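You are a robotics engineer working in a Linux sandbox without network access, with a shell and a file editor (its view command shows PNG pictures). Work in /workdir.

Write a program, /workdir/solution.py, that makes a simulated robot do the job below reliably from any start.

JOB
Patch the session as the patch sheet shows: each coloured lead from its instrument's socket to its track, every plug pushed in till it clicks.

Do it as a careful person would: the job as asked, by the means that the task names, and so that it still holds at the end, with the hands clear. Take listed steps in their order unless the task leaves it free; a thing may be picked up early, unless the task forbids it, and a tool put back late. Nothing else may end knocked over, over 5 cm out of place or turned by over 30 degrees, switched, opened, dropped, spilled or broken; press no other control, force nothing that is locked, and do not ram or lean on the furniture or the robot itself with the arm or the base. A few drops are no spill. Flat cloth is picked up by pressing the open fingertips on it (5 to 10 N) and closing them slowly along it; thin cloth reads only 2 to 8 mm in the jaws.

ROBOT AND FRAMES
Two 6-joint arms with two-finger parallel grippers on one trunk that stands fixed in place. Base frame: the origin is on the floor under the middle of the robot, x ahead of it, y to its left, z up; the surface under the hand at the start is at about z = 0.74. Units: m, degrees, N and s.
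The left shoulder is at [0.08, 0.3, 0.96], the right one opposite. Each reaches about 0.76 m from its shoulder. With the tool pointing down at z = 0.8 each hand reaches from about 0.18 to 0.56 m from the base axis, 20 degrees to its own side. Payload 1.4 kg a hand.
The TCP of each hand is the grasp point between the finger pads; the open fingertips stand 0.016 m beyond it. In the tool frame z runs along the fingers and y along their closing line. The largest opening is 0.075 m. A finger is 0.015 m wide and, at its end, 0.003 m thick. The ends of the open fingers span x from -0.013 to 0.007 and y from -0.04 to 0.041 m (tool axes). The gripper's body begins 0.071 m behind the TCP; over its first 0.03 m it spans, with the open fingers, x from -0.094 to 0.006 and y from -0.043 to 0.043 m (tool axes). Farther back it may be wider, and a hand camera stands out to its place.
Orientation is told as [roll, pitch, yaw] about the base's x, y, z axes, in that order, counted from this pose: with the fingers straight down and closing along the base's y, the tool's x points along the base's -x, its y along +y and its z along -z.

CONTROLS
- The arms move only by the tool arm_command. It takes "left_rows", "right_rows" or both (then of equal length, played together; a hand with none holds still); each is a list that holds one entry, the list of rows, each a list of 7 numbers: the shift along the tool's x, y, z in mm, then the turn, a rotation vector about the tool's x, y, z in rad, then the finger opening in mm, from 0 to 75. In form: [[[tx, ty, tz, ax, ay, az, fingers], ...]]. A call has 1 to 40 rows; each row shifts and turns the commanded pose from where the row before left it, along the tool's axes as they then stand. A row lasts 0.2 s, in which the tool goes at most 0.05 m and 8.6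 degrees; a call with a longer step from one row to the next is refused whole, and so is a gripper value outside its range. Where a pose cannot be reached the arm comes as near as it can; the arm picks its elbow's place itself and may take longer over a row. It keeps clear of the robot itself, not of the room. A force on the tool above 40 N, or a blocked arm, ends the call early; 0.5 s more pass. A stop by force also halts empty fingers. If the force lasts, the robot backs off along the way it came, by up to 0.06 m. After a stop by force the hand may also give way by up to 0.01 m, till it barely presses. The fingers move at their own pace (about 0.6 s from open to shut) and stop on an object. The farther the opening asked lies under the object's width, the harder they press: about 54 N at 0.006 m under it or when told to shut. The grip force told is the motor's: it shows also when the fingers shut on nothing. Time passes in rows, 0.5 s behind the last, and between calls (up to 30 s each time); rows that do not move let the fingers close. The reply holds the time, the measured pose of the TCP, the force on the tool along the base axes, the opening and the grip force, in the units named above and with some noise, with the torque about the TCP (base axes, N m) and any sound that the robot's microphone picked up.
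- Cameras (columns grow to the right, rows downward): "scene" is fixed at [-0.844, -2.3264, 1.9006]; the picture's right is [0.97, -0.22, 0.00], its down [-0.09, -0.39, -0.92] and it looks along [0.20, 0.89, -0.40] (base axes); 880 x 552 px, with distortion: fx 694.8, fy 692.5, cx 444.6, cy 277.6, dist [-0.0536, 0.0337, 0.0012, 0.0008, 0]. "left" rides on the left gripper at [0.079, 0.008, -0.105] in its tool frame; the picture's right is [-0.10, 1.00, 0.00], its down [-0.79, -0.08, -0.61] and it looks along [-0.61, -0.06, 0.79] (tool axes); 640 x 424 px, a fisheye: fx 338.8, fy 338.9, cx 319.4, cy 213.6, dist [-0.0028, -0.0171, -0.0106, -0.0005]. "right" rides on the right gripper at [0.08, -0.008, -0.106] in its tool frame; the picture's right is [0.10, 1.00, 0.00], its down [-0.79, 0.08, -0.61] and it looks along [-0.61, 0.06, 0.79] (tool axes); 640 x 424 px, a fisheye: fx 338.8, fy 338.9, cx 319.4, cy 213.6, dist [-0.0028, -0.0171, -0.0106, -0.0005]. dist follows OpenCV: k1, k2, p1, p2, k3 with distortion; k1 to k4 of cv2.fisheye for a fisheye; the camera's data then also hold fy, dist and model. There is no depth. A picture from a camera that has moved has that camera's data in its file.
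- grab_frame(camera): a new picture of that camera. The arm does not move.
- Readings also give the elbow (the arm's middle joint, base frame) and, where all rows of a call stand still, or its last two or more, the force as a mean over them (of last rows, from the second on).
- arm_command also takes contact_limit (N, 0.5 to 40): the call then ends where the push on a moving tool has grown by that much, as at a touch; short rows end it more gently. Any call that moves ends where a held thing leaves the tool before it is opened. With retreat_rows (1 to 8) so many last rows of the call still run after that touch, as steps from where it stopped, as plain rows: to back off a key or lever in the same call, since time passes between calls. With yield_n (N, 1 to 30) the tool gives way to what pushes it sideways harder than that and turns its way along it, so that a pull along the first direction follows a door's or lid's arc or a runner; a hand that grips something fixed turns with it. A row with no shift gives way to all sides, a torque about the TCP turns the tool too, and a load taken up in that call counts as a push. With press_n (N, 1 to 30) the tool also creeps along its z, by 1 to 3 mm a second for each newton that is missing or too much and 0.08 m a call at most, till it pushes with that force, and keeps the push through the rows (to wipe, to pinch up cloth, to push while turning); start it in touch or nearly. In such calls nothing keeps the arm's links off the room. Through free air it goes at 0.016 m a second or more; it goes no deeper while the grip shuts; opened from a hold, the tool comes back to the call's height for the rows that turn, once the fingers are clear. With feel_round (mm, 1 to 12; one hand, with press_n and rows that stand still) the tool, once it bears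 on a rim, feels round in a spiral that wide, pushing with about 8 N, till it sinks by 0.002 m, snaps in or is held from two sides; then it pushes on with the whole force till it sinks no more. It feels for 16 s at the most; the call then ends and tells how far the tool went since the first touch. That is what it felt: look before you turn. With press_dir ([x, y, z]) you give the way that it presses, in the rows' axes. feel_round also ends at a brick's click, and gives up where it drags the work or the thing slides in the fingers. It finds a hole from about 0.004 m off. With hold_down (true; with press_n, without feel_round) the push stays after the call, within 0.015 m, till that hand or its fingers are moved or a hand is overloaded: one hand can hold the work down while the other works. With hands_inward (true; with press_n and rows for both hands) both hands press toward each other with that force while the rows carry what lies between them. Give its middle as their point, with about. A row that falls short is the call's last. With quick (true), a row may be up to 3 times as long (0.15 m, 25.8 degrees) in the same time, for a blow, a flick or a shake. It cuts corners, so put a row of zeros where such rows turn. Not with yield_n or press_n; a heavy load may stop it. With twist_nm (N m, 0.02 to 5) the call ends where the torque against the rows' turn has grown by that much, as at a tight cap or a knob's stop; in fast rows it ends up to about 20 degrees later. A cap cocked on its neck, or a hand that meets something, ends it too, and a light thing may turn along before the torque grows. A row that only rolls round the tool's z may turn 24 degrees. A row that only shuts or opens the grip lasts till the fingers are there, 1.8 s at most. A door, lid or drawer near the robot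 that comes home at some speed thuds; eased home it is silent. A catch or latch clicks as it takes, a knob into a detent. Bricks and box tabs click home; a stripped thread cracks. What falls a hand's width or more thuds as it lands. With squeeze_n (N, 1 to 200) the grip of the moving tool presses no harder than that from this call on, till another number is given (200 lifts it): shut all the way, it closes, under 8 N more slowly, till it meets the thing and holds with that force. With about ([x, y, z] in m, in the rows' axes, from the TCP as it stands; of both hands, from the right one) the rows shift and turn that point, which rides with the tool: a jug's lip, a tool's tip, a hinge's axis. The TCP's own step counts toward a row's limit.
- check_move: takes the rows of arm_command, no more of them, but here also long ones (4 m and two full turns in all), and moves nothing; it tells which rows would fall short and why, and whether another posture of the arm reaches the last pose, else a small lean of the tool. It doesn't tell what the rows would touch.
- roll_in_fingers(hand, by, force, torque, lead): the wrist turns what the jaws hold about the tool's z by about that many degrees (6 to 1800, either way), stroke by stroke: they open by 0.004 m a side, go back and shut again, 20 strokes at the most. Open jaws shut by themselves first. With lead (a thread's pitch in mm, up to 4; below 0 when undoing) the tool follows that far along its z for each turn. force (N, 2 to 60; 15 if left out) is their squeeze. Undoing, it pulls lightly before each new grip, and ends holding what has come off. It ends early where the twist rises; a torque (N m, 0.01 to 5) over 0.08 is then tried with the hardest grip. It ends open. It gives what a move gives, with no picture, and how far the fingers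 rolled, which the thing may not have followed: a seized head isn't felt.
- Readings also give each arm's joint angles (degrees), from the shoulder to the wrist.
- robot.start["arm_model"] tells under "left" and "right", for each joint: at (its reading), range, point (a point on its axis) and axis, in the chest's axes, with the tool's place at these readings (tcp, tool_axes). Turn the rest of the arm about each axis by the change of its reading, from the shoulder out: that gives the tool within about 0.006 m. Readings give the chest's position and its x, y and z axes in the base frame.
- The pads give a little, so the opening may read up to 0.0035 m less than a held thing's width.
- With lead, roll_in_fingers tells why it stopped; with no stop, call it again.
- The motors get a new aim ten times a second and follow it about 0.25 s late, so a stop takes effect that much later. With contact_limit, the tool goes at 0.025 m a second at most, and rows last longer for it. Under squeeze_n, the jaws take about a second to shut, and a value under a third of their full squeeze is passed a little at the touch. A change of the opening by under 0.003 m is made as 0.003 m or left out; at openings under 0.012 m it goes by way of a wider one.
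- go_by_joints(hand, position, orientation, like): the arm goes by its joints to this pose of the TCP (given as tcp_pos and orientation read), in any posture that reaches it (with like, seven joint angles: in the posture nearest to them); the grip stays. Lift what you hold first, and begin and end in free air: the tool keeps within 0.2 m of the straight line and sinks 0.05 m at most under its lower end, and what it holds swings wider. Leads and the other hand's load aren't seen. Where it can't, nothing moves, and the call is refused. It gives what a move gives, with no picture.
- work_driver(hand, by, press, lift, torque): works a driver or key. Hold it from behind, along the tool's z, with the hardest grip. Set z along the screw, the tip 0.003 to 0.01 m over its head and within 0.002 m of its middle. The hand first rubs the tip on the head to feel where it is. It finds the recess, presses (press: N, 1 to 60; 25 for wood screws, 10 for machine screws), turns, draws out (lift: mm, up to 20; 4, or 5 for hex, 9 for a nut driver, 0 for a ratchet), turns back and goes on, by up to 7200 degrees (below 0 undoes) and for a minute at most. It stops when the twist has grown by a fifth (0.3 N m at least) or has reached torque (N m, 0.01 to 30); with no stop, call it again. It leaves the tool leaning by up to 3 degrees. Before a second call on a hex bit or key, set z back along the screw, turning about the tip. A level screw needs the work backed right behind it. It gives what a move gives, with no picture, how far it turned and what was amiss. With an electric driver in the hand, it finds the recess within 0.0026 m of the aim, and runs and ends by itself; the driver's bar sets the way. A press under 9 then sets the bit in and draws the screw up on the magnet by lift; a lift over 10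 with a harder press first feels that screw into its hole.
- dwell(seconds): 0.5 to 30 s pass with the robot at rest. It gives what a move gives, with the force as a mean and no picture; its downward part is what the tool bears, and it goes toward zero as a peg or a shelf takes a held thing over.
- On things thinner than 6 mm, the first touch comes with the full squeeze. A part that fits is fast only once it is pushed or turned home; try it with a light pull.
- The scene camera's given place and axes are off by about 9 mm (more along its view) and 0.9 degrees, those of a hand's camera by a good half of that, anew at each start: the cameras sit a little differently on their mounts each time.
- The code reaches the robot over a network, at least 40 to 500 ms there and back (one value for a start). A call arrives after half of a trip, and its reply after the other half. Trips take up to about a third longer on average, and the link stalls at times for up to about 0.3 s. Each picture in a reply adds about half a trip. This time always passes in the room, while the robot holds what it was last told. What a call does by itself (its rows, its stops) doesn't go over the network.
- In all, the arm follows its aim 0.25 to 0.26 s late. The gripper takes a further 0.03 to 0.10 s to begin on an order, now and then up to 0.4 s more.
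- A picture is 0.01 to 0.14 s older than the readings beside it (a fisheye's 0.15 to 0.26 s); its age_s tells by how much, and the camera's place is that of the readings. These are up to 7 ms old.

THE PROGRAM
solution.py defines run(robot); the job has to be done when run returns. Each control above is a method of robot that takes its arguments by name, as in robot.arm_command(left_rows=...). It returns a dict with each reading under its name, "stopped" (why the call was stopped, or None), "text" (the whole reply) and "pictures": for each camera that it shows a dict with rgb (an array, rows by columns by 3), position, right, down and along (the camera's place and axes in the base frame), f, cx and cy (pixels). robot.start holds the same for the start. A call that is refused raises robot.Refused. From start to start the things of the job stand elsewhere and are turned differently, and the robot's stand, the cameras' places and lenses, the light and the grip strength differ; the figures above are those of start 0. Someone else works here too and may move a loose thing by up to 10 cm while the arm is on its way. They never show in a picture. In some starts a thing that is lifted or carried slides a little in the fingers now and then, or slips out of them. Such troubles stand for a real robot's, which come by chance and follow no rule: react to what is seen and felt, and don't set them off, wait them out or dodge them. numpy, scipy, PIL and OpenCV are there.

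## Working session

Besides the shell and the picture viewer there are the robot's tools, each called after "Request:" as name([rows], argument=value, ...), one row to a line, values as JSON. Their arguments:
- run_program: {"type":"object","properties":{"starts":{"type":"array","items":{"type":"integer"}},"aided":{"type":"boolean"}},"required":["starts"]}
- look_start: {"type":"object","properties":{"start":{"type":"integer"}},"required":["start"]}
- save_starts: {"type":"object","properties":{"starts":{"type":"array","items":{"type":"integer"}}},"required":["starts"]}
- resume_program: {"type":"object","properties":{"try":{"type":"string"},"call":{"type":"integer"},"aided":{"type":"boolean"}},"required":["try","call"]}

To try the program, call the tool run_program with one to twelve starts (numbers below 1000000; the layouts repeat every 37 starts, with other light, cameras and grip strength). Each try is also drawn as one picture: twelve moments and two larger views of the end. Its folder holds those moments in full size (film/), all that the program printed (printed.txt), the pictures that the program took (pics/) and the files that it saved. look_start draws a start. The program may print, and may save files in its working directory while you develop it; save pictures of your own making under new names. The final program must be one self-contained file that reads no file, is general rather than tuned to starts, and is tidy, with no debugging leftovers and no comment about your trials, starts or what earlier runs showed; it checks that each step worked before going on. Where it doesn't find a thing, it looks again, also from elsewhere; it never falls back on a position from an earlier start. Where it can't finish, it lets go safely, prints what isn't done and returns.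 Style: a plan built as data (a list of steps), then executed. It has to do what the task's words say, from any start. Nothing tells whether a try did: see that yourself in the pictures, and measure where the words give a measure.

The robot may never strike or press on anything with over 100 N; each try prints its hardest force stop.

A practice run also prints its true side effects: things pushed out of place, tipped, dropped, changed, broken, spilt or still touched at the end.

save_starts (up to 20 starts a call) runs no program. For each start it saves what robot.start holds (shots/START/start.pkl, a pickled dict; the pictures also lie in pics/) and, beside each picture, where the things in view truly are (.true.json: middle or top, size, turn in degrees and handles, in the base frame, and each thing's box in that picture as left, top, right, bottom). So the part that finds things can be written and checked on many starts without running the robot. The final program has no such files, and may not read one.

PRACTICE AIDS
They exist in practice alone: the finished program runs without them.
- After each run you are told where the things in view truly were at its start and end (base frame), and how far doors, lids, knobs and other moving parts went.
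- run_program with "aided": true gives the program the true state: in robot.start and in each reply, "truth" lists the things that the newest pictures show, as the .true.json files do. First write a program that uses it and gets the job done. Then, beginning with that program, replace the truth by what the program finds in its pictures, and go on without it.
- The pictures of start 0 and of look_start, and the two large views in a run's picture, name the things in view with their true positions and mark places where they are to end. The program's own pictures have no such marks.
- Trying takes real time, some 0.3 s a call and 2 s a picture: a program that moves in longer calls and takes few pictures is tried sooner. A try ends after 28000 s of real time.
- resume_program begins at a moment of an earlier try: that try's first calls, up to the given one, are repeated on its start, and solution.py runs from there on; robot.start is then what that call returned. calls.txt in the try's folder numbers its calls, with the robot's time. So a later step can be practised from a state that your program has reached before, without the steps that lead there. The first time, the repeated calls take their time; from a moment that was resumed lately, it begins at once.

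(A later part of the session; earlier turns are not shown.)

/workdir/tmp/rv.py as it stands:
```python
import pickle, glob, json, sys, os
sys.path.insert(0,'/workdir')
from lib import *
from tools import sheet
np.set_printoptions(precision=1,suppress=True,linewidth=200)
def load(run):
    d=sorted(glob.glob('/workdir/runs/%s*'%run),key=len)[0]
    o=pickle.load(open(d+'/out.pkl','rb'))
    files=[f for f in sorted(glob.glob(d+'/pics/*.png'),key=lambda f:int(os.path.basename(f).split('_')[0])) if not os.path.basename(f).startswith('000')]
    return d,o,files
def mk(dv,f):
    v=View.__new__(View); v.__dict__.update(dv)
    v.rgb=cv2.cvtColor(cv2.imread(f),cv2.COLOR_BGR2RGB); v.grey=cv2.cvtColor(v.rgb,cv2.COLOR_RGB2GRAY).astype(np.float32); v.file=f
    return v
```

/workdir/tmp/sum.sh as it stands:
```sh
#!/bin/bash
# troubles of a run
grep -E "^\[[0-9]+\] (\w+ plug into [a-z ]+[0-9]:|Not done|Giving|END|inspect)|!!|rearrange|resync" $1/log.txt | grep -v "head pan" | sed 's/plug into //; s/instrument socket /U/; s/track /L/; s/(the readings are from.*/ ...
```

Request:
run_program(starts=[1,3,10,12,16,22,41,48])

```text
start 1: the program ran to its end; ended at 1578 s after 555 calls; force stops 0; side effects: none; picture: runs/023_start1/film.png
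truly, at the start (base frame, m): red jack lead middle [0.36, 0.034, 0.751]; red jack plug middle [0.464, 0.034, 0.755], turned -102.0 degrees; red jack plug middle [0.455, -0.009, 0.755], turned -102.0 degrees; orange jack lead middle [0.398, -0.595, 0.751]; orange jack plug middle [0.5, -0.573, 0.755], turned -90.0 degrees; orange jack plug middle [0.5, -0.617, 0.755], turned -90.0 degrees; yellow jack lead middle [0.338, -0.14, 0.751]; yellow jack plug middle [0.44, -0.118, 0.755], turned -90.0 degrees; yellow jack plug middle [0.44, -0.162, 0.755], turned -90.0 degrees; green jack lead middle [0.338, -0.38, 0.751]; green jack plug middle [0.44, -0.358, 0.755], turned -90.0 degrees; green jack plug middle [0.44, -0.402, 0.755], turned -90.0 degrees; blue jack lead middle [0.38, 0.124, 0.751]; blue jack plug middle [0.484, 0.124, 0.755], turned -102.0 degrees; blue jack plug middle [0.475, 0.081, 0.755], turned -102.0 degrees; purple jack lead middle [0.398, -0.69, 0.751]
truly, at the end (base frame, m): red jack lead middle [0.402, -0.159, 0.79]; red jack plug middle [0.5, -0.123, 0.824], turned -90.0 degrees; red jack plug middle [0.501, -0.198, 0.782], turned -90.0 degrees; orange jack lead middle [0.401, -0.161, 0.796]; orange jack plug middle [0.499, -0.173, 0.824], turned -90.0 degrees; orange jack plug middle [0.5, -0.148, 0.782], turned -89.0 degrees; yellow jack lead middle [0.403, -0.261, 0.794]; yellow jack plug middle [0.501, -0.273, 0.824], turned -90.0 degrees; yellow jack plug middle [0.501, -0.248, 0.782], turned -89.0 degrees; green jack lead middle [0.401, -0.362, 0.793]; green jack plug middle [0.501, -0.323, 0.824], turned -90.0 degrees; green jack plug middle [0.501, -0.398, 0.782], turned -90.0 degrees; blue jack lead middle [0.408, -0.34, 0.794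]; blue jack plug middle [0.501, -0.373, 0.824], turned -90.0 degrees; blue jack plug middle [0.501, -0.299, 0.782], turned -89.0 degrees; purple jack lead middle [0.408, -0.456, 0.795]

start 3: the program ran to its end; ended at 1580 s after 559 calls; force stops 0; side effects: none; picture: runs/023_start3/film.png
truly, at the start (base frame, m): red jack lead middle [0.398, 0.096, 0.751]; red jack plug middle [0.5, 0.118, 0.755], turned -90.0 degrees; red jack plug middle [0.5, 0.074, 0.755], turned -90.0 degrees; orange jack lead middle [0.398, -0.496, 0.751]; orange jack plug middle [0.5, -0.473, 0.755], turned -90.0 degrees; orange jack plug middle [0.5, -0.517, 0.755], turned -90.0 degrees; yellow jack lead middle [0.338, -0.041, 0.751]; yellow jack plug middle [0.44, -0.018, 0.755], turned -90.0 degrees; yellow jack plug middle [0.44, -0.062, 0.755], turned -90.0 degrees; green jack lead middle [0.338, -0.28, 0.751]; green jack plug middle [0.44, -0.258, 0.755], turned -90.0 degrees; green jack plug middle [0.44, -0.302, 0.755], turned -90.0 degrees; blue jack lead middle [0.398, 0.188, 0.751]; blue jack plug middle [0.5, 0.21, 0.755], turned -90.0 degrees; blue jack plug middle [0.5, 0.166, 0.755], turned -90.0 degrees; purple jack lead middle [0.398, -0.591, 0.751]
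truly, at the end (base frame, m): red jack lead middle [0.402, -0.058, 0.79]; red jack plug middle [0.501, -0.024, 0.824], turned -90.0 degrees; red jack plug middle [0.501, -0.099, 0.782], turned -90.0 degrees; orange jack lead middle [0.403, -0.06, 0.794]; orange jack plug middle [0.501, -0.074, 0.824], turned -90.0 degrees; orange jack plug middle [0.501, -0.049, 0.782], turned -89.0 degrees; yellow jack lead middle [0.403, -0.161, 0.794]; yellow jack plug middle [0.501, -0.174, 0.824], turned -90.0 degrees; yellow jack plug middle [0.501, -0.149, 0.782], turned -89.0 degrees; green jack lead middle [0.402, -0.263, 0.793]; green jack plug middle [0.501, -0.224, 0.824], turned -90.0 degrees; green jack plug middle [0.501, -0.299, 0.782], turned -90.0 degrees; blue jack lead middle [0.408, -0.241, 0.793]; blue jack plug middle [0.502, -0.273, 0.824], turned -90.0 degrees; blue jack plug middle [0.501, -0.199, 0.782], turned -89.0 degrees; purple jack lead middle [0.408, -0.355, 0.795]

start 10: the program ran to its end; ended at 1657 s after 637 calls; force stops 0; side effects: none; picture: runs/023_start10/film.png
truly, at the start (base frame, m): red jack lead middle [0.267, 0.204, 0.751]; red jack plug middle [0.367, 0.23, 0.755], turned -87.0 degrees; red jack plug middle [0.369, 0.187, 0.755], turned -87.0 degrees; orange jack lead middle [0.298, -0.396, 0.751]; orange jack plug middle [0.4, -0.373, 0.755], turned -90.0 degrees; orange jack plug middle [0.4, -0.417, 0.755], turned -90.0 degrees; yellow jack lead middle [0.238, 0.059, 0.751]; yellow jack plug middle [0.34, 0.082, 0.755], turned -90.0 degrees; yellow jack plug middle [0.34, 0.038, 0.755], turned -90.0 degrees; green jack lead middle [0.238, -0.18, 0.751]; green jack plug middle [0.34, -0.158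, 0.755], turned -90.0 degrees; green jack plug middle [0.34, -0.202, 0.755], turned -90.0 degrees; blue jack lead middle [0.262, 0.296, 0.751]; blue jack plug middle [0.363, 0.322, 0.755], turned -87.0 degrees; blue jack plug middle [0.365, 0.278, 0.755], turned -87.0 degrees; purple jack lead middle [0.298, -0.491, 0.751]
truly, at the end (base frame, m): red jack lead middle [0.305, 0.04, 0.786]; red jack plug middle [0.403, 0.077, 0.824], turned -90.0 degrees; red jack plug middle [0.402, 0.002, 0.782], turned -90.0 degrees; orange jack lead middle [0.304, 0.04, 0.794]; orange jack plug middle [0.402, 0.027, 0.824], turned -91.0 degrees; orange jack plug middle [0.403, 0.052, 0.782], turned -90.0 degrees; yellow jack lead middle [0.304, -0.061, 0.794]; yellow jack plug middle [0.402, -0.073, 0.824], turned -91.0 degrees; yellow jack plug middle [0.402, -0.048, 0.782], turned -90.0 degrees; green jack lead middle [0.301, -0.16, 0.795]; green jack plug middle [0.402, -0.123, 0.824], turned -90.0 degrees; green jack plug middle [0.401, -0.198, 0.782], turned -90.0 degrees; blue jack lead middle [0.308, -0.134, 0.8]; blue jack plug middle [0.402, -0.098, 0.782], turned 90.0 degrees; blue jack plug middle [0.401, -0.173, 0.824], turned 89.0 degrees; purple jack lead middle [0.307, -0.258, 0.794]

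start 12: the program ran to its end; ended at 2738 s after 964 calls; force stops 3, the hardest at 58 N; side effects: pb bay tipped; pb bay was pushed out of place; picture: runs/023_start12/film.png
truly, at the start (base frame, m): red jack lead middle [0.278, 0.01, 0.751]; red jack plug middle [0.38, 0.032, 0.755], turned -90.0 degrees; red jack plug middle [0.38, -0.012, 0.755], turned -89.0 degrees; orange jack lead middle [0.298, -0.595, 0.751]; orange jack plug middle [0.4, -0.573, 0.755], turned -90.0 degrees; orange jack plug middle [0.4, -0.617, 0.755], turned -90.0 degrees; yellow jack lead middle [0.238, -0.14, 0.751]; yellow jack plug middle [0.34, -0.118, 0.755], turned -90.0 degrees; yellow jack plug middle [0.34, -0.162, 0.755], turned -90.0 degrees; green jack lead middle [0.238, -0.38, 0.751]; green jack plug middle [0.34, -0.358, 0.755], turned -90.0 degrees; green jack plug middle [0.34, -0.402, 0.755], turned -90.0 degrees; blue jack lead middle [0.277, 0.102, 0.751]; blue jack plug middle [0.379, 0.124, 0.755], turned -90.0 degrees; blue jack plug middle [0.379, 0.08, 0.755], turned -89.0 degrees; purple jack lead middle [0.298, -0.69, 0.751]
truly, at the end (base frame, m): red jack lead middle [0.307, -0.357, 0.88]; red jack plug middle [0.277, -0.403, 0.859], turned 140.0 degrees; red jack plug middle [0.362, -0.383, 0.854], turned 31.0 degrees; orange jack lead middle [0.289, -0.382, 0.853]; orange jack plug middle [0.335, -0.478, 0.81], turned 3.0 degrees; orange jack plug middle [0.31, -0.423, 0.856], turned -11.0 degrees; yellow jack lead middle [0.399, -0.331, 0.952]; yellow jack plug middle [0.393, -0.303, 0.853], turned 45.0 degrees; yellow jack plug middle [0.4, -0.352, 0.853], turned 39.0 degrees; green jack lead middle [0.476, -0.266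, 0.954]; green jack plug middle [0.431, -0.272, 0.854], turned 47.0 degrees; green jack plug middle [0.516, -0.256, 0.853], turned 28.0 degrees; blue jack lead middle [0.452, -0.282, 0.947]; blue jack plug middle [0.47, -0.24, 0.854], turned 61.0 degrees; blue jack plug middle [0.439, -0.32, 0.853], turned 49.0 degrees; purple jack lead middle [0.552, -0.2, 0.947]

start 16: the program ran to its end; ended at 1629 s after 602 calls; force stops 1, the hardest at 40 N; side effects: none; picture: runs/023_start16/film.png
truly, at the start (base frame, m): red jack lead middle [0.321, 0.168, 0.751]; red jack plug middle [0.424, 0.179, 0.755], turned -96.0 degrees; red jack plug middle [0.42, 0.135, 0.755], turned -96.0 degrees; orange jack lead middle [0.348, -0.446, 0.751]; orange jack plug middle [0.45, -0.423, 0.755], turned -90.0 degrees; orange jack plug middle [0.45, -0.467, 0.755], turned -90.0 degrees; yellow jack lead middle [0.288, 0.009, 0.751]; yellow jack plug middle [0.39, 0.032, 0.755], turned -90.0 degrees; yellow jack plug middle [0.39, -0.012, 0.755], turned -90.0 degrees; green jack lead middle [0.288, -0.23, 0.751]; green jack plug middle [0.39, -0.208, 0.755], turned -90.0 degrees; green jack plug middle [0.39, -0.252, 0.755], turned -90.0 degrees; blue jack lead middle [0.33, 0.259, 0.751]; blue jack plug middle [0.434, 0.27, 0.755], turned -96.0 degrees; blue jack plug middle [0.429, 0.226, 0.755], turned -96.0 degrees; purple jack lead middle [0.348, -0.541, 0.751]
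truly, at the end (base frame, m): red jack lead middle [0.353, -0.007, 0.789]; red jack plug middle [0.452, 0.027, 0.824], turned -90.0 degrees; red jack plug middle [0.452, -0.048, 0.782], turned -90.0 degrees; orange jack lead middle [0.354, -0.01, 0.795]; orange jack plug middle [0.452, -0.023, 0.824], turned -91.0 degrees; orange jack plug middle [0.452, 0.002, 0.782], turned -90.0 degrees; yellow jack lead middle [0.353, -0.111, 0.794]; yellow jack plug middle [0.451, -0.123, 0.824], turned -90.0 degrees; yellow jack plug middle [0.452, -0.098, 0.782], turned -90.0 degrees; green jack lead middle [0.352, -0.213, 0.793]; green jack plug middle [0.451, -0.173, 0.824], turned -90.0 degrees; green jack plug middle [0.452, -0.248, 0.782], turned -90.0 degrees; blue jack lead middle [0.359, -0.189, 0.794]; blue jack plug middle [0.452, -0.223, 0.824], turned -91.0 degrees; blue jack plug middle [0.452, -0.148, 0.782], turned -90.0 degrees; purple jack lead middle [0.358, -0.307, 0.795]

start 22: the program ran to its end; ended at 1621 s after 603 calls; force stops 4, the hardest at 52 N; side effects: none; picture: runs/023_start22/film.png
truly, at the start (base frame, m): red jack lead middle [0.284, 0.059, 0.751]; red jack plug middle [0.387, 0.076, 0.755], turned -92.0 degrees; red jack plug middle [0.385, 0.033, 0.755], turned -92.0 degrees; orange jack lead middle [0.298, -0.545, 0.751]; orange jack plug middle [0.4, -0.523, 0.755], turned -90.0 degrees; orange jack plug middle [0.4, -0.567, 0.755], turned -90.0 degrees; yellow jack lead middle [0.238, -0.09, 0.751]; yellow jack plug middle [0.34, -0.068, 0.755], turned -90.0 degrees; yellow jack plug middle [0.34, -0.112, 0.755], turned -90.0 degrees; green jack lead middle [0.238, -0.33, 0.751]; green jack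 plug middle [0.34, -0.308, 0.755], turned -90.0 degrees; green jack plug middle [0.34, -0.352, 0.755], turned -90.0 degrees; blue jack lead middle [0.287, 0.151, 0.751]; blue jack plug middle [0.39, 0.168, 0.755], turned -92.0 degrees; blue jack plug middle [0.389, 0.124, 0.755], turned -92.0 degrees; purple jack lead middle [0.298, -0.64, 0.751]
truly, at the end (base frame, m): red jack lead middle [0.302, -0.108, 0.79]; red jack plug middle [0.401, -0.073, 0.824], turned -90.0 degrees; red jack plug middle [0.401, -0.148, 0.782], turned -90.0 degrees; orange jack lead middle [0.304, -0.11, 0.794]; orange jack plug middle [0.402, -0.123, 0.824], turned -91.0 degrees; orange jack plug middle [0.402, -0.098, 0.782], turned -90.0 degrees; yellow jack lead middle [0.302, -0.211, 0.794]; yellow jack plug middle [0.4, -0.223, 0.824], turned -91.0 degrees; yellow jack plug middle [0.4, -0.198, 0.782], turned -90.0 degrees; green jack lead middle [0.3, -0.312, 0.794]; green jack plug middle [0.4, -0.273, 0.824], turned -90.0 degrees; green jack plug middle [0.401, -0.348, 0.782], turned -90.0 degrees; blue jack lead middle [0.307, -0.287, 0.795]; blue jack plug middle [0.401, -0.323, 0.824], turned -91.0 degrees; blue jack plug middle [0.401, -0.248, 0.782], turned -90.0 degrees; purple jack lead middle [0.307, -0.407, 0.795]

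start 41: the program ran to its end; ended at 1515 s after 577 calls; force stops 0; side effects: none; picture: runs/023_start41/film.png
truly, at the start (base frame, m): red jack lead middle [0.376, 0.161, 0.751]; red jack plug middle [0.479, 0.178, 0.755], turned -93.0 degrees; red jack plug middle [0.477, 0.134, 0.755], turned -92.0 degrees; orange jack lead middle [0.398, -0.446, 0.751]; orange jack plug middle [0.5, -0.423, 0.755], turned -90.0 degrees; orange jack plug middle [0.5, -0.467, 0.755], turned -90.0 degrees; yellow jack lead middle [0.338, 0.009, 0.751]; yellow jack plug middle [0.44, 0.032, 0.755], turned -90.0 degrees; yellow jack plug middle [0.44, -0.012, 0.755], turned -90.0 degrees; green jack lead middle [0.338, -0.23, 0.751]; green jack plug middle [0.44, -0.208, 0.755], turned -90.0 degrees; green jack plug middle [0.44, -0.252, 0.755], turned -90.0 degrees; blue jack lead middle [0.38, 0.253, 0.751]; blue jack plug middle [0.483, 0.27, 0.755], turned -93.0 degrees; blue jack plug middle [0.481, 0.226, 0.755], turned -92.0 degrees; purple jack lead middle [0.398, -0.541, 0.751]
truly, at the end (base frame, m): red jack lead middle [0.402, -0.006, 0.79]; red jack plug middle [0.502, 0.027, 0.824], turned -90.0 degrees; red jack plug middle [0.501, -0.048, 0.782], turned -90.0 degrees; orange jack lead middle [0.402, -0.009, 0.795]; orange jack plug middle [0.5, -0.023, 0.824], turned -91.0 degrees; orange jack plug middle [0.501, 0.002, 0.782], turned -90.0 degrees; yellow jack lead middle [0.403, -0.111, 0.794]; yellow jack plug middle [0.501, -0.123, 0.824], turned -91.0 degrees; yellow jack plug middle [0.501, -0.098, 0.782], turned -90.0 degrees; green jack lead middle [0.401, -0.211, 0.793]; green jack plug middle [0.501, -0.173, 0.824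], turned -90.0 degrees; green jack plug middle [0.5, -0.248, 0.782], turned -90.0 degrees; blue jack lead middle [0.408, -0.189, 0.792]; blue jack plug middle [0.5, -0.223, 0.824], turned -91.0 degrees; blue jack plug middle [0.501, -0.148, 0.782], turned -90.0 degrees; purple jack lead middle [0.407, -0.307, 0.794]

start 48: the program ran to its end; ended at 1613 s after 584 calls; force stops 2, the hardest at 43 N; side effects: none; picture: runs/023_start48/film.png
truly, at the start (base frame, m): red jack lead middle [0.343, 0.204, 0.751]; red jack plug middle [0.446, 0.222, 0.755], turned -92.0 degrees; red jack plug middle [0.444, 0.178, 0.755], turned -92.0 degrees; orange jack lead middle [0.348, -0.396, 0.751]; orange jack plug middle [0.45, -0.373, 0.755], turned -90.0 degrees; orange jack plug middle [0.45, -0.417, 0.755], turned -90.0 degrees; yellow jack lead middle [0.288, 0.059, 0.751]; yellow jack plug middle [0.39, 0.082, 0.755], turned -90.0 degrees; yellow jack plug middle [0.39, 0.038, 0.755], turned -90.0 degrees; green jack lead middle [0.288, -0.18, 0.751]; green jack plug middle [0.39, -0.158, 0.755], turned -90.0 degrees; green jack plug middle [0.39, -0.202, 0.755], turned -90.0 degrees; blue jack lead middle [0.346, 0.296, 0.751]; blue jack plug middle [0.449, 0.314, 0.755], turned -92.0 degrees; blue jack plug middle [0.447, 0.27, 0.755], turned -92.0 degrees; purple jack lead middle [0.348, -0.491, 0.751]
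truly, at the end (base frame, m): red jack lead middle [0.353, 0.043, 0.789]; red jack plug middle [0.452, 0.077, 0.824], turned -90.0 degrees; red jack plug middle [0.452, 0.002, 0.782], turned -90.0 degrees; orange jack lead middle [0.353, 0.041, 0.795]; orange jack plug middle [0.45, 0.027, 0.824], turned -91.0 degrees; orange jack plug middle [0.452, 0.052, 0.782], turned -90.0 degrees; yellow jack lead middle [0.353, -0.061, 0.794]; yellow jack plug middle [0.451, -0.073, 0.824], turned -91.0 degrees; yellow jack plug middle [0.451, -0.048, 0.782], turned -90.0 degrees; green jack lead middle [0.35, -0.162, 0.792]; green jack plug middle [0.45, -0.123, 0.824], turned -90.0 degrees; green jack plug middle [0.449, -0.198, 0.782], turned -90.0 degrees; blue jack lead middle [0.358, -0.14, 0.793]; blue jack plug middle [0.45, -0.173, 0.824], turned -91.0 degrees; blue jack plug middle [0.451, -0.099, 0.782], turned -90.0 degrees; purple jack lead middle [0.356, -0.255, 0.794]
```

```bash
cd /workdir; for s in 1 3 10 16 22 41 48 12; do echo "== $s"; tmp/sum.sh runs/023_start$s 150; done
```

```text
== 1
[364] orange U2: the fingers did not close on the plug's barrel
[554] inspect []
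[554] END calls 554 pics 91 bay (6, 0, 0) seated 14
== 3
[558] inspect []
[558] END calls 558 pics 95 bay (6, 0, 0) seated 14
== 10
[53] green L6 rearrange right (-72, -92, 0) to (-63, -90, 20) lane None
[148] blue L4: the plug has slid in the fingers
[190]     !! left hand out of reach, approached as far as the arm can: row 3 (row 3: the arm would meet the other arm; short by 0.024 m and 5.0 degree
[191]     !! left hand out of reach, approached as far as the arm can: row 1 (row 1: the arm would meet the other arm; short by 0.028 m and 0.0 degree
[191] blue L4: the left arm stopped: out of reach
[192]     !! left hand out of reach, approached as far as the arm can: row 1 (row 1: the arm would meet the other arm; short by 0.02 m and 0.0 degrees
[194]     resync left [  0.1   2.7  29.5 107.9 137.4  -3. ]
[198] blue U6 rearrange right (-65, 125, 28) to (-58, 61, 0) lane None
[244] yellow L3 rearrange right (-72, 163, 9) to (-62, 71, 20) lane None
[479] white L7 rearrange right (-71, -149, -1) to (-61, -141, 20) lane None
[636] inspect []
[636] END calls 636 pics 100 bay (7, -1, 0) seated 14
== 16
[192] blue U6: the plug has slid in the fingers
[413]     !! stopped in row 2 (left hand): force at 40 N 
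[601] inspect []
[601] END calls 601 pics 94 bay (7, 0, 0) seated 14
== 22
[55] green L6 rearrange right (-73, -93, 0) to (-64, -91, 20) lane None
[147]     !! stopped in row 24 (right hand): force at 46 N 
[147] blue L4: the right arm stopped: stopped in row 24 (right hand): force at 46 N 
[148]     !! stopped in row 6 (right hand): force at 48 N 
[149]     !! stopped in row 2 (right hand): force at 52 N 
[165]     !! stopped in row 2 (left hand): force at 43 N 
[165] blue L4: the left arm stopped: stopped in row 2 (left hand): force at 43 N 
[241] yellow L3 rearrange right (-72, 150, 1) to (-63, 71, 20) lane None
[449] white L7 rearrange right (-71, -149, -1) to (-61, -141, 20) lane None
[602] inspect []
[602] END calls 602 pics 101 bay (6, -1, 0) seated 14
== 41
[576] inspect []
[576] END calls 576 pics 97 bay (6, 0, 0) seated 14
== 48
[384]     !! stopped in row 4 (left hand): force at 43 N 
[384] orange U2: the left arm stopped: stopped in row 4 (left hand): force at 43 N 
[389]     !! stopped in row 3 (left hand): force at 40 N 
[583] inspect []
[583] END calls 583 pics 91 bay (6, -1, 0) seated 14
== 12
[53] green L6 rearrange right (-73, -93, 0) to (-64, -91, 20) lane None
[180]     !! stopped in row 13 (right hand): force at 41 N 
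[180] blue U6: the right arm stopped: stopped in row 13 (right hand): force at 41 N 
[224] yellow L3 rearrange right (-72, 149, 0) to (-62, 71, 20) lane None
[236] yellow L3 rearrange right (-63, 71, 2) to (-57, 71, 0) lane None
[255]     !! stopped in row 2 (right hand): force at 40 N 
[338]     !! left hand out of reach, approached as far as the arm can: row 1 (row 1: the arm would meet the other arm; short by 0.005 m and 0.0 degree
[342] red L2: the push stopped: out of reach
[348]     resync left [-15.8   0.2 -10.4 -13.6 -49.9  28.1]
[376]     !! left hand out of reach, approached as far as the arm can: row 2 (row 2: the arm would meet the other arm; short by 0.004 m and 1.0 degree
[380] red L2: the push stopped: out of reach
[528] orange U2: the plug is caught in another lead
[529]     resync left [  2.   -2.8 -30.1 -55.5 -21.2  -3.6]
[549]     !! heard: pop
[552] orange U2 rearrange right (15, 250, -3) to (-57, 230, -1) lane None
[553]     !! stopped in row 12 (right hand): force at 58 N 
[553] orange U2: the right arm stopped: stopped in row 12 (right hand): force at 58 N 
[554]     resync right [ -2.   -1.  -11.8  11.8  19.9 -11. ]
[611]     !! left hand out of reach, approached as far as the arm can: row 2 (row 2: the arm would meet the other arm; short by 0.007 m and 1.0 degree
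[615] orange U2: the left arm stopped: out of reach
[638] orange U2: the plug has slid in the fingers
[660] orange U2: the plug has slid in the fingers
[683] orange U2: the plug has slid in the fingers
[727] orange U2: the plug has slid in the fingers
[893] inspect ['red U1', 'orange plug into instrument socket 2']
[909] red U1: the free hand cannot hold the bay
[954]     !! heard: pop
[956] red U1: the red plug is not where it was
[963] Giving up: the patch bay is not in sight
[963] END calls 963 pics 179 bay (22, 21, 6) seated 12
```

View /workdir/runs/023_start12/film.png

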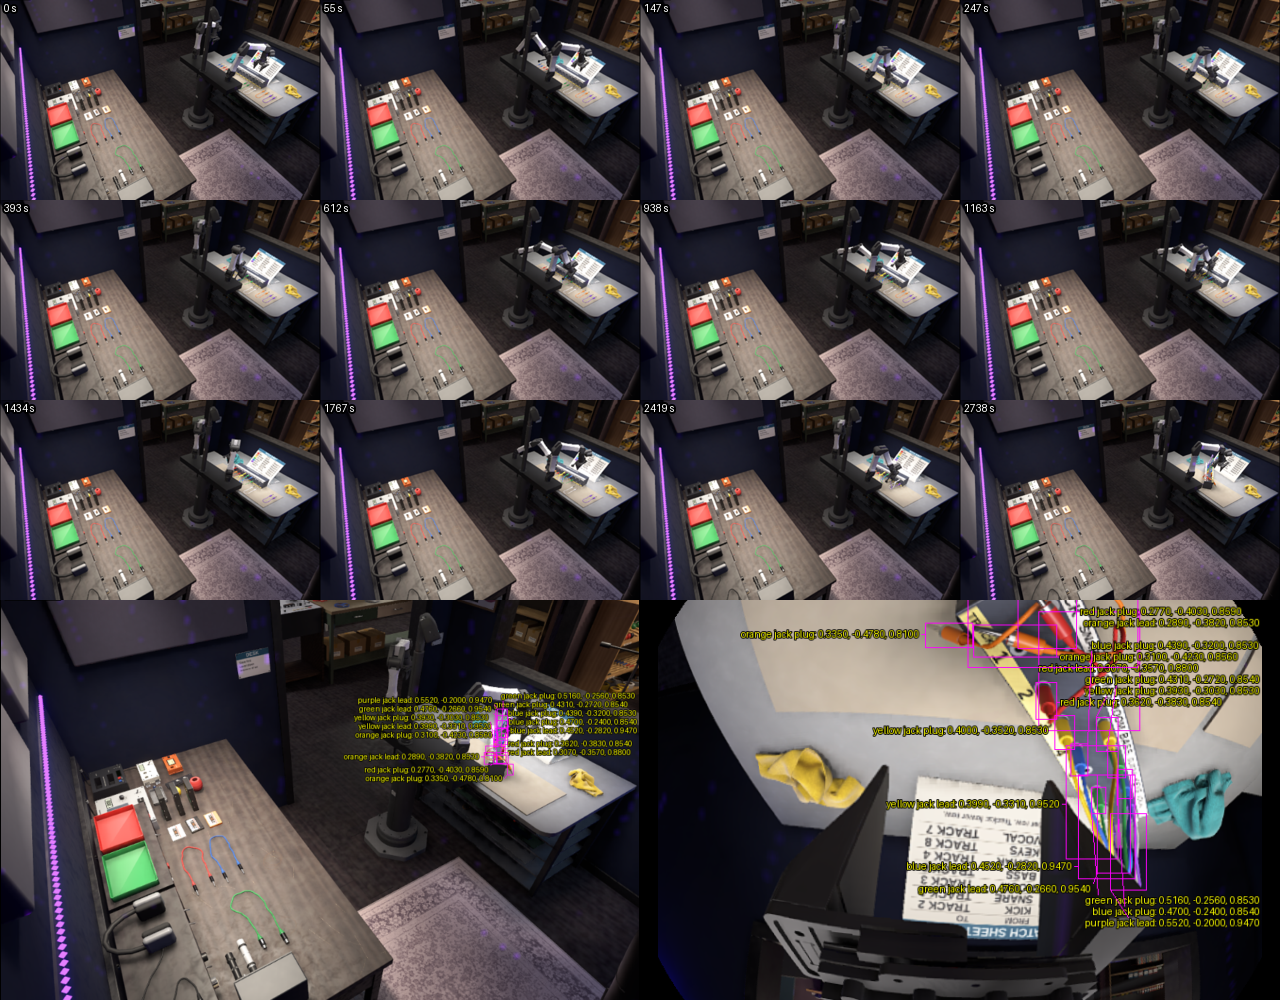

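View /workdir/runs/023_start10/film.png

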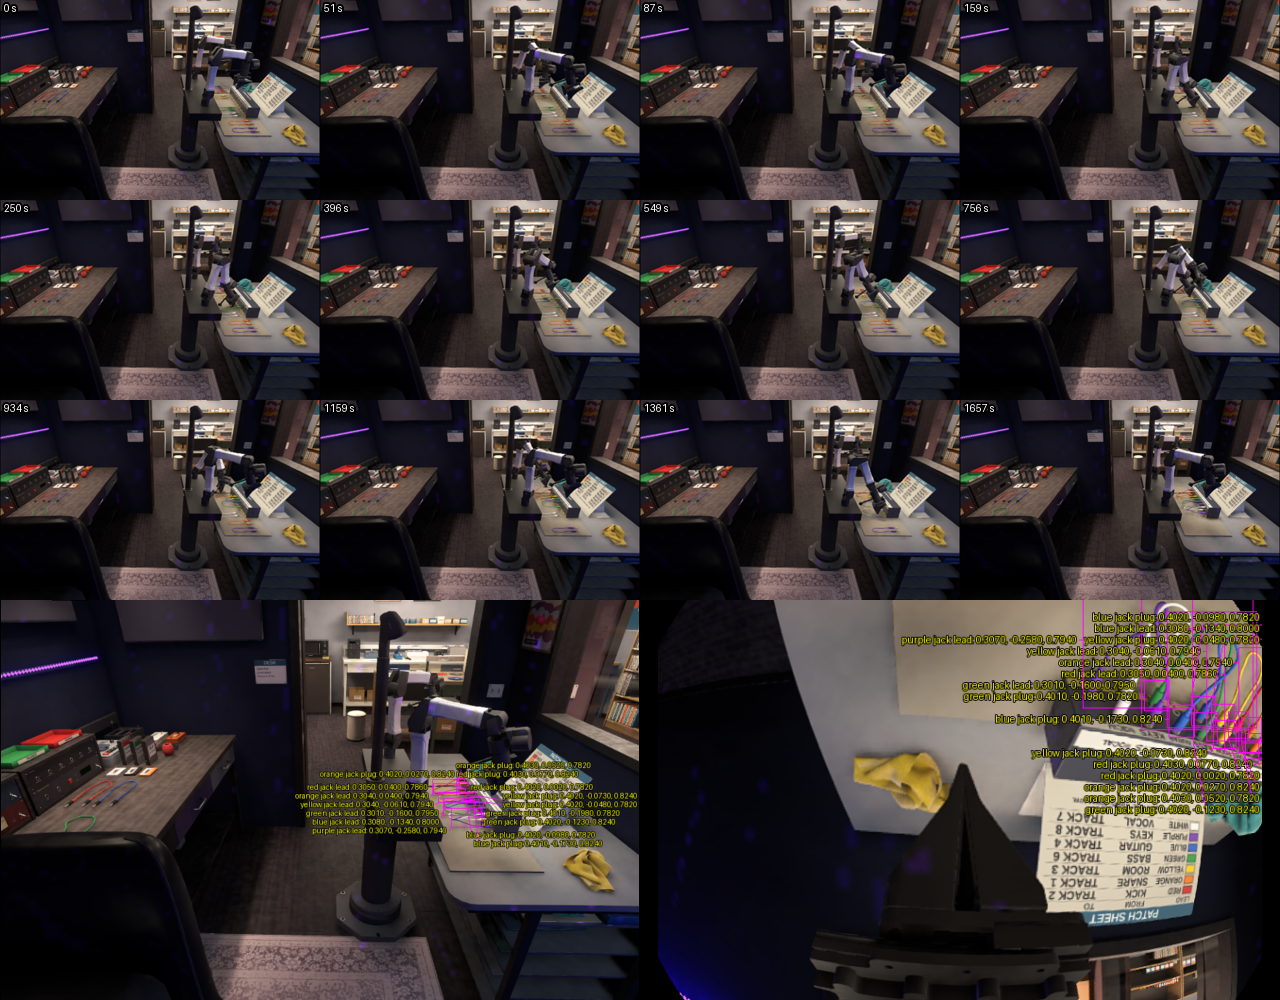

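```bash
cd /workdir && cat tmp/lg.sh; tmp/lg.sh 023_start12 170 200 150; echo ....; tmp/lg.sh 023_start12 220 260 150
```

```text
#!/bin/bash
awk -v a=$2 -v b=$3 '{n=substr($1,2)+0} n>=a && n<=b' /workdir/runs/$1/log.txt | grep -v " CM \|head pan" | sed 's/(the readings are from.*//; s/  */ /g' | cut -c1-${4:-130}
[176] found blue 1 [(-60, 67, 17)] [0.7]
[176] blue plug into instrument socket 6 right 40 0 -0.017 opening 34 lane None (-60, 67, 17)
[178] examine 0.68 [-0.6 -0.1 0. ] free 0.7 [-0.4 -0.1 -0.1] [17.1 -2.9]
[179] settle right [-0.1 0.2 -0.2] [ 0.1 -0. 0. ]
[180] !! stopped in row 13 (right hand): the force on the tool passed its limit at 41 N 
[180] blue plug into instrument socket 6: the right arm stopped: stopped in row 13 (right hand): the force on the tool passed its limit at 41 N 
[185] depth_in blue 5 True 0.02 26.0
[187] depth_in blue 5 True 0.02 26.4
[189] found blue 1 [(-60, 67, 17)] [0.75]
[189] blue plug into instrument socket 6 right 40 0 -0.017 opening 34 lane None (-60, 67, 17)
[191] examine 0.69 [-0.9 0.2 0.7] free 0.7 [-0.9 0.2 0.7] [16.8 -2.4]
[192] settle right [0.5 0.3 2.6] [-0.1 0.2 0.3]
[193] settle right [-1.3 0.2 -0.7] [ 0. -0.3 -0.3]
[194] creep [-2.2 -0.3 0.4] [-18. -4. 33.]
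[195] shut 0.0323 7.7 [-13. -4. 25.] 547.5
[196] shut 0.0323 7.8 [-14. -4. 25.] 548.9
[197] shut 0.0132 50.7 [-9. -1. 15.] 550.3
[197] picked 0.0132 [-0.7 0. 1.1]
[199] bay True [ 1.7 -0.7 -0.1] [-0.1 0. 0. ] 29
[199] slide [ 6. 0.9 -1.3] 3.33 3.33
[199] holder left 0.04 50 0 0.032
....
[224] found yellow 1 [(-73, 193, -1), (-72, 149, 0)] [0.63, 0.61]
[224] yellow plug into track 3 rearrange right (-72, 149, 0) to (-62, 71, 20) lane None
[226] examine 0.7 [-0.5 -0.3 0.8] free 0.71 [-1.1 -0.2 1.7] [-0.3 1.7]
[227] settle right [-1.7 0.5 -0.3] [-0.3 0.1 0.2]
[228] creep [-1.8 0.5 1. ] [-1. 1. 9.]
[229] shut 0.0137 6.9 [-2. 1. 4.] 652.4
[230] shut 0.013 51.2 [-2. -1. 3.] 653.8
[230] picked 0.013 [-2.2 -0.9 -0.9]
[236] found yellow 1 [(-63, 71, 2), (-71, 186, 32)] [0.62, 0.6]
[236] yellow plug into track 3 rearrange right (-63, 71, 2) to (-57, 71, 0) lane None
[238] examine 0.6 [ 0.2 -0.3 -0.2] free 0.62 [ 0.4 -0.3 -0.2] [ 1.9 -3.2]
[239] settle right [-1.4 0.3 -0.1] [-0.2 0. 0.1]
[240] creep [0.3 1.1 1. ] [-5. -1. 10.]
[241] shut 0.0137 10.0 [-3. 0. 8.] 684.2
[242] shut 0.0133 51.2 [-5. -1. 9.] 685.6
[242] picked 0.0133 [ 0.7 -1.6 -0.2]
[248] found yellow 1 [(-71, 185, 32), (-58, 72, 0)] [0.59, 0.58]
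[248] yellow plug into track 3 right 40 0 -0.017 opening 34 lane None (-58, 72, 0)
[250] examine 0.55 [ 1.2 -1.4 -1. ] free 0.6 [ 1.3 -1.4 -1.1] [-1.9 -5.6]
[251] settle right [-1.5 1. -0.2] [-0.3 0.1 0.2]
[252] creep [-1.3 -0.1 0.9] [-18. -2. 30.]
[253] shut 0.0316 4.7 [-16. -2. 29.] 717.3
[254] shut 0.0316 4.8 [-17. -3. 29.] 718.8
[255] !! stopped in row 2 (right hand): the force on the tool passed its limit at 40 N 
[255] shut 0.0133 51.0 [-3. 0. 8.] 719.8
[255] picked 0.0133 [ 0.6 -1.9 0.4]
[257] bay True [2.8 0.3 0.8] [ 0. -0.2 -0.1] 23
[257] slide [0. 0. 0.8] 3.09 3.09
[257] holder left 0.12 65 30 0.028
```

```bash
cd /workdir && tmp/lg.sh 023_start12 318 400 170
```

```text
[318] found red 1 [(-34, 299, 1), (-35, 343, 1)] [0.78, 0.72]
[318] red plug into track 2 left 40 0 -0.017 opening 34 lane None (-34, 299, 1)
[321] examine 0.73 [ 0.7 -0.1 -1.2] free 0.73 [ 0.9 -0.2 -1.5] [ 0.7 -1.8]
[322] settle left [ 6. -2.3 5.1] [ 0.1 -0.3 0.1]
[323] settle left [-1.8 0.4 -0. ] [-0.3 -0.1 -0.1]
[324] creep [-1.4 1.4 0.6] [-3. 2. 5.]
[325] shut 0.0137 7.1 [-1. 1. 2.] 931.8
[326] shut 0.013 50.9 [-1. -0. 1.] 933.2
[326] picked 0.013 [ 0.1 -1.3 0.2]
[328] bay True [ 0.7 -1.3 0.3] [ 0.1 -0. -0.3] 18
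[328] slide [ 3. -0.1 -0.8] 3.01 3.01
[328] holder right 0.02 50 20 0.013
[332] hold 6 [2.1 2.2 1.9] [-0.5 0.6 6.8]
[333] hold 21.0 [-2.6 1.4 -4.2] [ 1.2 0.7 20.5]
[334] bay True [ 1.4 -1.4 0.2] [ 0.1 0.1 -0.2] 19
[334] slide [ 3. -0.1 -0.8] 3.14 3.14
[335] settle left [-1. 1.8 -0.5] [ 0. 0.1 -0.2]
[336] F 2 p 0.0 [3.4 2.3 0.6] [-0.4 -1. 0.6] [-0. 1. 0.] 
[337] F 2 p 0.0 [8.6 1.8 1.3] [-0.2 -0.3 0.1] [-1. -1. 0.] 
[338] !! left hand out of reach, approached as far as the arm can: row 1 (row 1: the arm would meet the other arm; short by 0.005 m and 0.0 degrees)
[338] F 4 p 0.1 [ 9.3 3.2 -0.4] [ 0.5 1. -0.1] [-5. 4. -0.] 
[342] red plug into track 2: the push stopped: out of reach
[348] resync left [-15.8 0.2 -10.4 -13.6 -49.9 28.1]
[352] depth_in red 9 True 0.24 -12.9
[354] depth_in red 9 True 0.0 25.0
[356] found red 1 [(-56, 291, 50), (-43, 107, -24)] [0.73, 0.7]
[356] red plug into track 2 left 40 0 -0.017 opening 34 lane None (-43, 107, -24)
[360] examine 0.69 [ 0.5 -0.7 -1.1] free 0.72 [ 0.9 -1. -1.9] [-22.5 -4.1]
[361] settle left [-2.5 -0.4 1. ] [-0.2 0.1 -0.5]
[362] settle left [-0.7 -0.2 0.3] [0. 0. 0.]
[363] creep [-0.2 -1.1 1.3] [-3. 0. 1.]
[364] shut 0.0137 5.8 [-1. -0. 4.] 1032.9
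[365] shut 0.0133 51.4 [-1. 1. 1.] 1034.3
[365] picked 0.0133 [0.1 1.2 1.1]
[367] bay True [ 1.2 -1.4 0.6] [ 0.1 0. -0.2] 17
[367] slide [ 0. -0.4 0. ] 3.35 3.35
[367] holder right 0.02 50 20 0.013
[371] hold 6 [3.3 0.5 2.8] [ 1.7 -0.3 8. ]
[372] hold 21.0 [-2.1 1.6 -4.2] [ 0.1 0.1 20.8]
[373] bay True [ 1.8 -1.4 0.4] [ 0.1 -0.1 -0.2] 18
[373] slide [ 0. -0.4 0. ] 3.44 3.44
[374] settle left [-1.3 1. -0.2] [0.3 0. 0.1]
[375] F 2 p 0.0 [2.7 1. 0.5] [ 0. -0.6 0.3] [-0. -1. -1.] 
[376] !! left hand out of reach, approached as far as the arm can: row 2 (row 2: the arm would meet the other arm; short by 0.004 m and 1.0 degrees)
[376] F 2 p 0.0 [ 9.5 3.1 -1.3] [ 0.6 -0.1 0.4] [-1. 3. -3.] 
[380] red plug into track 2: the push stopped: out of reach
[389] depth_in red 9 True 0.0 22.3
[391] depth_in red 9 True 0.0 21.1
[393] found red 1 [(-54, 104, -28), (-56, 291, 49)] [0.74, 0.73]
[393] red plug into track 2 left 40 0 -0.017 opening 34 lane None (-54, 104, -28)
[396] examine 0.67 [-0. -0.9 -1.3] free 0.7 [ 0.7 -1.3 -2.3] [-28.8 -4. ]
[397] settle left [ 3.3 -1.4 1.9] [-0.8 -1.3 0.3]
[398] settle left [ 1.2 -2. 2.4] [-0.1 -0. -0.1]
[399] settle left [-0.4 1.8 -1. ] [ 0.3 0.1 -0. ]
[400] creep [-0.7 0.2 1.2] [-1. 2. 4.]
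```

```bash
cd /workdir && tmp/lg.sh 023_start12 400 620 150 | grep -v -E "F[ 0-9]?[0-9] p|settle|shut|creep|hold [0-9]| bay True"
```

```text
[402] picked 0.0132 [0. 0.8 0.6]
[404] slide [ 3. -0.5 -0.8] 3.28 3.28
[404] holder right 0.02 50 20 0.013
[410] slide [ 6. -0.6 -1.2] 3.45 3.45
[429] found red 1 [(-57, 291, 51)] [0.68]
[429] red plug into instrument socket 1 left 28 0 -0.017 opening 34 lane None (-57, 291, 51)
[431] examine 0.65 [-1.4 0.2 1.2] free 0.66 [-1.7 0.1 1.6] [51.7 2.1]
[437] picked 0.013 [ 0.4 0.1 -0.5]
[439] slide [-3. -0.3 0.8] 3.5 3.5
[439] holder right 0.1 50 40 0.015
[445] slide [-3. -0.3 0.8] 3.37 3.37
[463] found orange 1 [(-14, -265, -1), (-14, -308, 0)] [0.81, 0.79]
[463] orange plug into track 1 right 40 12 -0.017 opening 34 lane 0.2275 (-14, -308, 0)
[465] examine 0.68 [-1. 0.7 0.7] free 0.68 [-1.4 0.8 1. ] [-1.5 -0.2]
[470] picked 0.0135 [ 1.2 0.7 -0.8]
[474] slide [ 6. 0.9 -2.2] 3.34 3.34
[474] holder left 0.2 50 40 0.015
[480] slide [ 6. 0.9 -2.2] 3.34 3.34
[503] found orange 1 [(-71, 213, 2)] [0.79]
[503] orange plug into instrument socket 2 left 28 -12 -0.017 opening 34 lane None (-71, 213, 2)
[506] examine 0.8 [-0.4 -0.3 -0. ] free 0.8 [-0.1 -0.3 -0.3] [ 2. -0.7]
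[512] picked 0.0133 [3.6 6. 2.3]
[513] tug [ 0.6 -5.8 -0.9] [-1. 2. -1.]
[514] tug [ 1.8 -8.9 0.4] [-2. 1. -1.]
[515] tug [ 2.8 -12.3 1.9] [ 2. -2. -0.]
[516] tug [ 3. -10.7 1.2] [-0. -0. -2.]
[517] tug [ 4.9 -9.9 2.1] [0. 0. 0.]
[518] tug [ 2.3 -8.1 4.6] [ 1. -1. -0.]
[519] tug [ 2.2 -6.8 4.5] [-1. 2. -0.]
[520] tug [ 2.5 -6.4 6.4] [-1. 1. -0.]
[521] tug [ 3.5 -7.8 8.9] [0. 1. 0.]
[522] tug [ 2.5 -10.6 9.4] [-0. -0. -0.]
[524] tug [ 8.3 -2.4 7.6] [-6. 5. 13.]
[525] tug [ 5.1 11.2 7.7] [-6. 9. 11.]
[528] orange plug into instrument socket 2: the plug is caught in another lead
[529] resync left [ 2. -2.8 -30.1 -55.5 -21.2 -3.6]
[533] depth_in orange 1 True 0.01 18.1
[535] depth_in orange 1 True 0.01 28.9
[537] found orange 1 [(-51, 196, 0)] [0.83]
[537] orange plug into instrument socket 2 tow right 35 False 0 34 (-51, 196, 0) 0.23
[539] examine 0.85 [ 0.3 0.3 -0.8] free 0.87 [ 0.4 0.4 -0.9] [-1.1 -2.8]
[544] tug [ 2. -5.5 1.7] [ 2. -3. -0.]
[545] tug [ 1. -20.2 1. ] [ 4. -9. -2.]
[549] !! heard: pop
[552] found orange 2 [(15, 250, -3)] [0.62, 0.37]
[552] orange plug into instrument socket 2 rearrange right (15, 250, -3) to (-57, 230, -1) lane None
[553] !! stopped in row 12 (right hand): the force on the tool passed its limit at 58 N 
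[553] orange plug into instrument socket 2: the right arm stopped: stopped in row 12 (right hand): the force on the tool passed its limit at 58 N 
[554] resync right [ -2. -1. -11.8 11.8 19.9 -11. ]
[558] depth_in orange 1 False 0.01 23.6
[560] depth_in orange 1 False 0.01 23.9
[566] found orange 3 [(31, 243, -17)] [0.46, 0.35]
[566] orange plug into instrument socket 2 tow right 45 False 0.042 34 (31, 243, -17) 0.23
[568] examine 0.54 [-2.4 0.9 -1.2] free 0.68 [-4. 2.7 2.7] [-12.3 17.3]
[574] tug [10.2 1. 3.8] [ 9. 1. -6.]
[575] tug [ 3. -3.4 0.8] [ 2. -2. -1.]
[576] tug [ 3. -8.4 0.6] [ 2. -4. -1.]
[577] tug [ 1.8 -12. 0.6] [ 1. -4. 0.]
[581] found orange 1 [(-6, 257, -25)] [0.89]
[581] orange plug into instrument socket 2 tow right 45 False 0.014 34 (-6, 257, -25) 0.23
[583] examine 0.72 [ 0.1 -0.3 -0.5] free 0.73 [-1.8 -0.4 3. ] [-21.6 12.6]
[588] tug [9.2 4.1 0.5] [ 6. -0. 0.]
[589] tug [7.9 5.4 1. ] [ 3. 2. -1.]
[590] tug [ 7.7 17.5 1.8] [-3. 6. 4.]
[595] found orange 1 [(-37, 258, 9)] [0.89]
[595] orange plug into instrument socket 2 left 40 0 -0.017 opening 34 lane None (-37, 258, 9)
[598] examine 0.66 [ 0.6 -0. -1.6] free 0.68 [ 1.2 0.1 -2.6] [10.8 -4.7]
[602] picked 0.0133 [ 0.8 0.6 -0.2]
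[604] slide [ 6. -0.2 -0.8] 3.58 3.58
[604] holder right 0.04 50 20 0.014
[610] slide [ 6. -0.2 -0.8] 3.64 3.64
[611] !! left hand out of reach, approached as far as the arm can: row 2 (row 2: the arm would meet the other arm; short by 0.007 m and 1.0 degrees)
[615] orange plug into instrument socket 2: the left arm stopped: out of reach
```

```bash
cd /workdir && cat tmp/d8.py; cat src/35_shape.py src/30_chain.py
```

```text
exec(open('tmp/rv.py').read())
ims=[];lab=[]
for a in sys.argv[1:]:
    run,ns=a.split(':'); ns=[int(n) for n in ns.split(',')]
    d,o,files=load(run)
    for dv,f in zip(o['views'],files):
        if dv['n'] in ns:
            im=cv2.imread(f); ims.append(np.uint8(255*(im/255.)**0.8));lab.append('%s %d %s'%(run[4:],dv['n'],dv['tag']))
sheet(ims,'tmp/o.png',cols=2 if len(ims)<5 else 3,labels=lab,rot=True,scale=1 if len(ims)<5 else 0.75)


# ---------------------------------------------------------------- room for the hand

# Balls (x, y, z, radius) in the tool's frame that take in the hand, its camera and the wrist.
HAND_BALLS = np.array([(-0.003, 0, 0.005, 0.014), (-0.012, 0, -0.018, 0.024), (-0.024, 0, -0.045, 0.036),
                       *[(x, y, -0.075, 0.03) for x in (-0.015, -0.045, -0.075) for y in (-0.018, 0.018)],
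                       (-0.044, 0, -0.12, 0.035), (-0.044, 0, -0.165, 0.035), (-0.10, 0, -0.166, 0.04),
                       (-0.044, 0, -0.235, 0.045), (0.035, 0, -0.12, 0.02), (0.085, 0, -0.11, 0.02)])
FINGERTIP = np.array([0.003, 0, 0.0145])


@functools.lru_cache(maxsize=None)
def hand_points(opening):
    """Points on the fingers, open by so many millimetres, and on the camera, in the tool's frame."""
    points = list(itertools.product((70, 98), (-22, 22), (-122, -96)))
    for z in range(16, -80, -5):
        front = np.interp(-z, (-16, 36, 45, 52), (-13, -53, -72, -95))
        thickness = np.interp(-z, (-16, 0, 10, 30, 45, 55), (3, 4, 6.5, 13, 20, 24))
        for x in np.linspace(front, 7, int((7 - front) / 5) + 2):
            points += [(x, side * (opening / 2 + out), z) for side in (1, -1) for out in (0, thickness)]
    return np.array(points) / 1000


def gap_to_bay(points, bay):
    half = np.array([BAY_DEPTH / 2, BAY_HALF_WIDTH, BAY_HEIGHT / 2])
    beyond = np.abs(apply(inv(bay), points) - half * (1, 0, 1)) - half
    return norm(np.maximum(beyond, 0), axis=1) + np.minimum(beyond.max(1), 0)


def gap_to_plug(points, plug):
    x, y, z = apply(inv(plug), points).T
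    parts = ((-0.018, 0.018, BARREL_RADIUS), (-TAIL, TIP, 0.0032))
    return np.min([np.hypot(np.maximum(np.hypot(y, z) - radius, 0), x - np.clip(x, rear, front))
                   for rear, front, radius in parts], 0)


def gap_between(balls, others):
    return (norm(balls[:, None, :3] - others[:, :3], axis=2) - balls[:, 3:] - others[:, 3]).min()


def grip_on(lean, backward=False, roll=0.0, behind=0.0):
    """The pose of a lying plug in the frame of a tool that has it by the barrel, or so far behind, tips on the mat."""
    cosine, sine = math.cos(math.radians(lean)), math.sin(math.radians(lean))
    height = max(0.0132 * cosine + 0.0055 * sine, 0.016 * cosine + 0.002 * sine) - BARREL_RADIUS + 0.00022 * abs(roll)
    tool = frame(tool_rotation(lean, 180 * backward), ((0.003 if backward else -0.009) - behind, 0, height))
    return inv(frame(euler(roll, 0, 0)) @ tool)


def room_at(y, spans):
    """How far a place along the bay is from the nearest of some (low, high) stretches."""
    return min((max(low - y, y - high) for low, high in spans), default=1.0)


def free_lane(y, spans, sides=(1, -1)):
    """The place beside y where a second plug is best laid, or None where there is no room."""
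    lanes = [y + side * away for side in sides for away in (0.045, 0.055, 0.065, 0.075)]
    lanes = [lane for lane in lanes if abs(lane) < 0.23 and room_at(lane, spans) > 0.028]
    return max(lanes, key=lambda lane: min(room_at(lane, spans), 0.045) - 0.3 * abs(lane - y), default=None)

# ---------------------------------------------------------------- the arms

class Chain:
    """An arm's six joints."""

    JOINTS = [0, 1, 3, 4, 5, 6]

    def __init__(self, model, chest):
        self.home = np.radians(np.array(model["at"])[self.JOINTS])
        self.limits = np.radians(np.array(model["range"])[self.JOINTS])
        self.points = np.array(model["point"])[self.JOINTS] + chest
        self.axes = np.array(model["axis"])[self.JOINTS]
        self.axes /= norm(self.axes, axis=1)[:, None]
        self.tool = frame(nearest_rotation(np.array(model["tool_axes"]).T), np.array(model["tcp"]) + chest)

    def unfold(self, joints):
        """The tool's pose, and each joint's axis and place."""
        rotation, position, axes, points = np.eye(3), np.zeros(3), np.empty((6, 3)), np.empty((6, 3))
        for i, change in enumerate(joints - self.home):
            axes[i], points[i] = rotation @ self.axes[i], rotation @ self.points[i] + position
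            rotation = rotation @ turn(self.axes[i] * change)
            position = points[i] - rotation @ self.points[i]
        return frame(rotation, position) @ self.tool, axes, points

    def forward(self, joints):
        return self.unfold(joints)[0]

    def jacobian(self, joints):
        pose, axes, points = self.unfold(joints)
        return pose, np.vstack([np.cross(axes, pose[:3, 3] - points).T, axes.T])

    def guess(self, pose):
        """Joint angles near those for a pose, with the elbow up."""
        x, y, _ = apply(pose, (-0.044, 0, -0.17)) - self.points[0]
        swing = math.atan2(y, x)
        axes = turn([0, 0, -swing]) @ pose[:3, :3]
        lean = math.atan2(axes[0, 2], -axes[2, 2])
        aside, roll = math.asin(np.clip(axes[1, 2], -1, 1)), math.atan2(-axes[1, 0], axes[1, 1])
        senses = np.sign(self.axes[[0, 4, 5], [2, 0, 2]])
        return np.array([senses[0] * swing, 0.2, 1.55, 1.4 - lean, math.pi / 2 + senses[1] * aside, senses[2] * roll])

    def solve(self, pose, joints):
        """Joint angles for a pose, starting from the given ones; None where there are none."""
        for _ in range(30):
            reached, jacobian = self.jacobian(joints)
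            error = difference(reached, pose)
            if np.abs(error).max() < 1e-5:
                return joints
            step = np.linalg.solve(jacobian.T @ jacobian + 1e-5 * np.eye(6), jacobian.T @ error)
            joints = joints + step * min(1.0, 0.5 / np.abs(step).max())
        return None

    def slack(self, joints):
        """Degrees to the nearest joint limit, or to a stretched elbow."""
        if joints is None:
            return -180.0
        low = self.limits[:, 0] + np.radians([0, 0, 20, 0, 0, 0])
        return math.degrees(min((joints - low).min(), (self.limits[:, 1] - joints).min()))
```

```bash
cd /workdir && tmp/lg.sh 023_start12 503 513 150; python3 tmp/d8.py 023_start12:503,506,533,537,539,550,552
```

```text
[503] found orange 1 [(-71, 213, 2)] [0.79]
[503] orange plug into instrument socket 2 left 28 -12 -0.017 opening 34 lane None (-71, 213, 2)
[506] examine 0.8 [-0.4 -0.3 -0. ] free 0.8 [-0.1 -0.3 -0.3] [ 2. -0.7]
[507] settle left [-2.3 7.3 0. ] [1.9 0.3 0.2]
[508] settle left [-1.7 4.4 -1.2] [ 0.7 0.6 -0.1]
[509] settle left [-0.8 3.6 -1.1] [0.7 0.4 0.2]
[510] creep [1.4 2.3 4.5] [-6. 6. 10.]
[511] shut 0.0137 5.5 [-5. 3. 7.] 1464.9
[512] shut 0.0133 51.0 [-4. 3. 10.] 1466.3
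[512] picked 0.0133 [3.6 6. 2.3]
[513] tug [ 0.6 -5.8 -0.9] [-1. 2. -1.]
```

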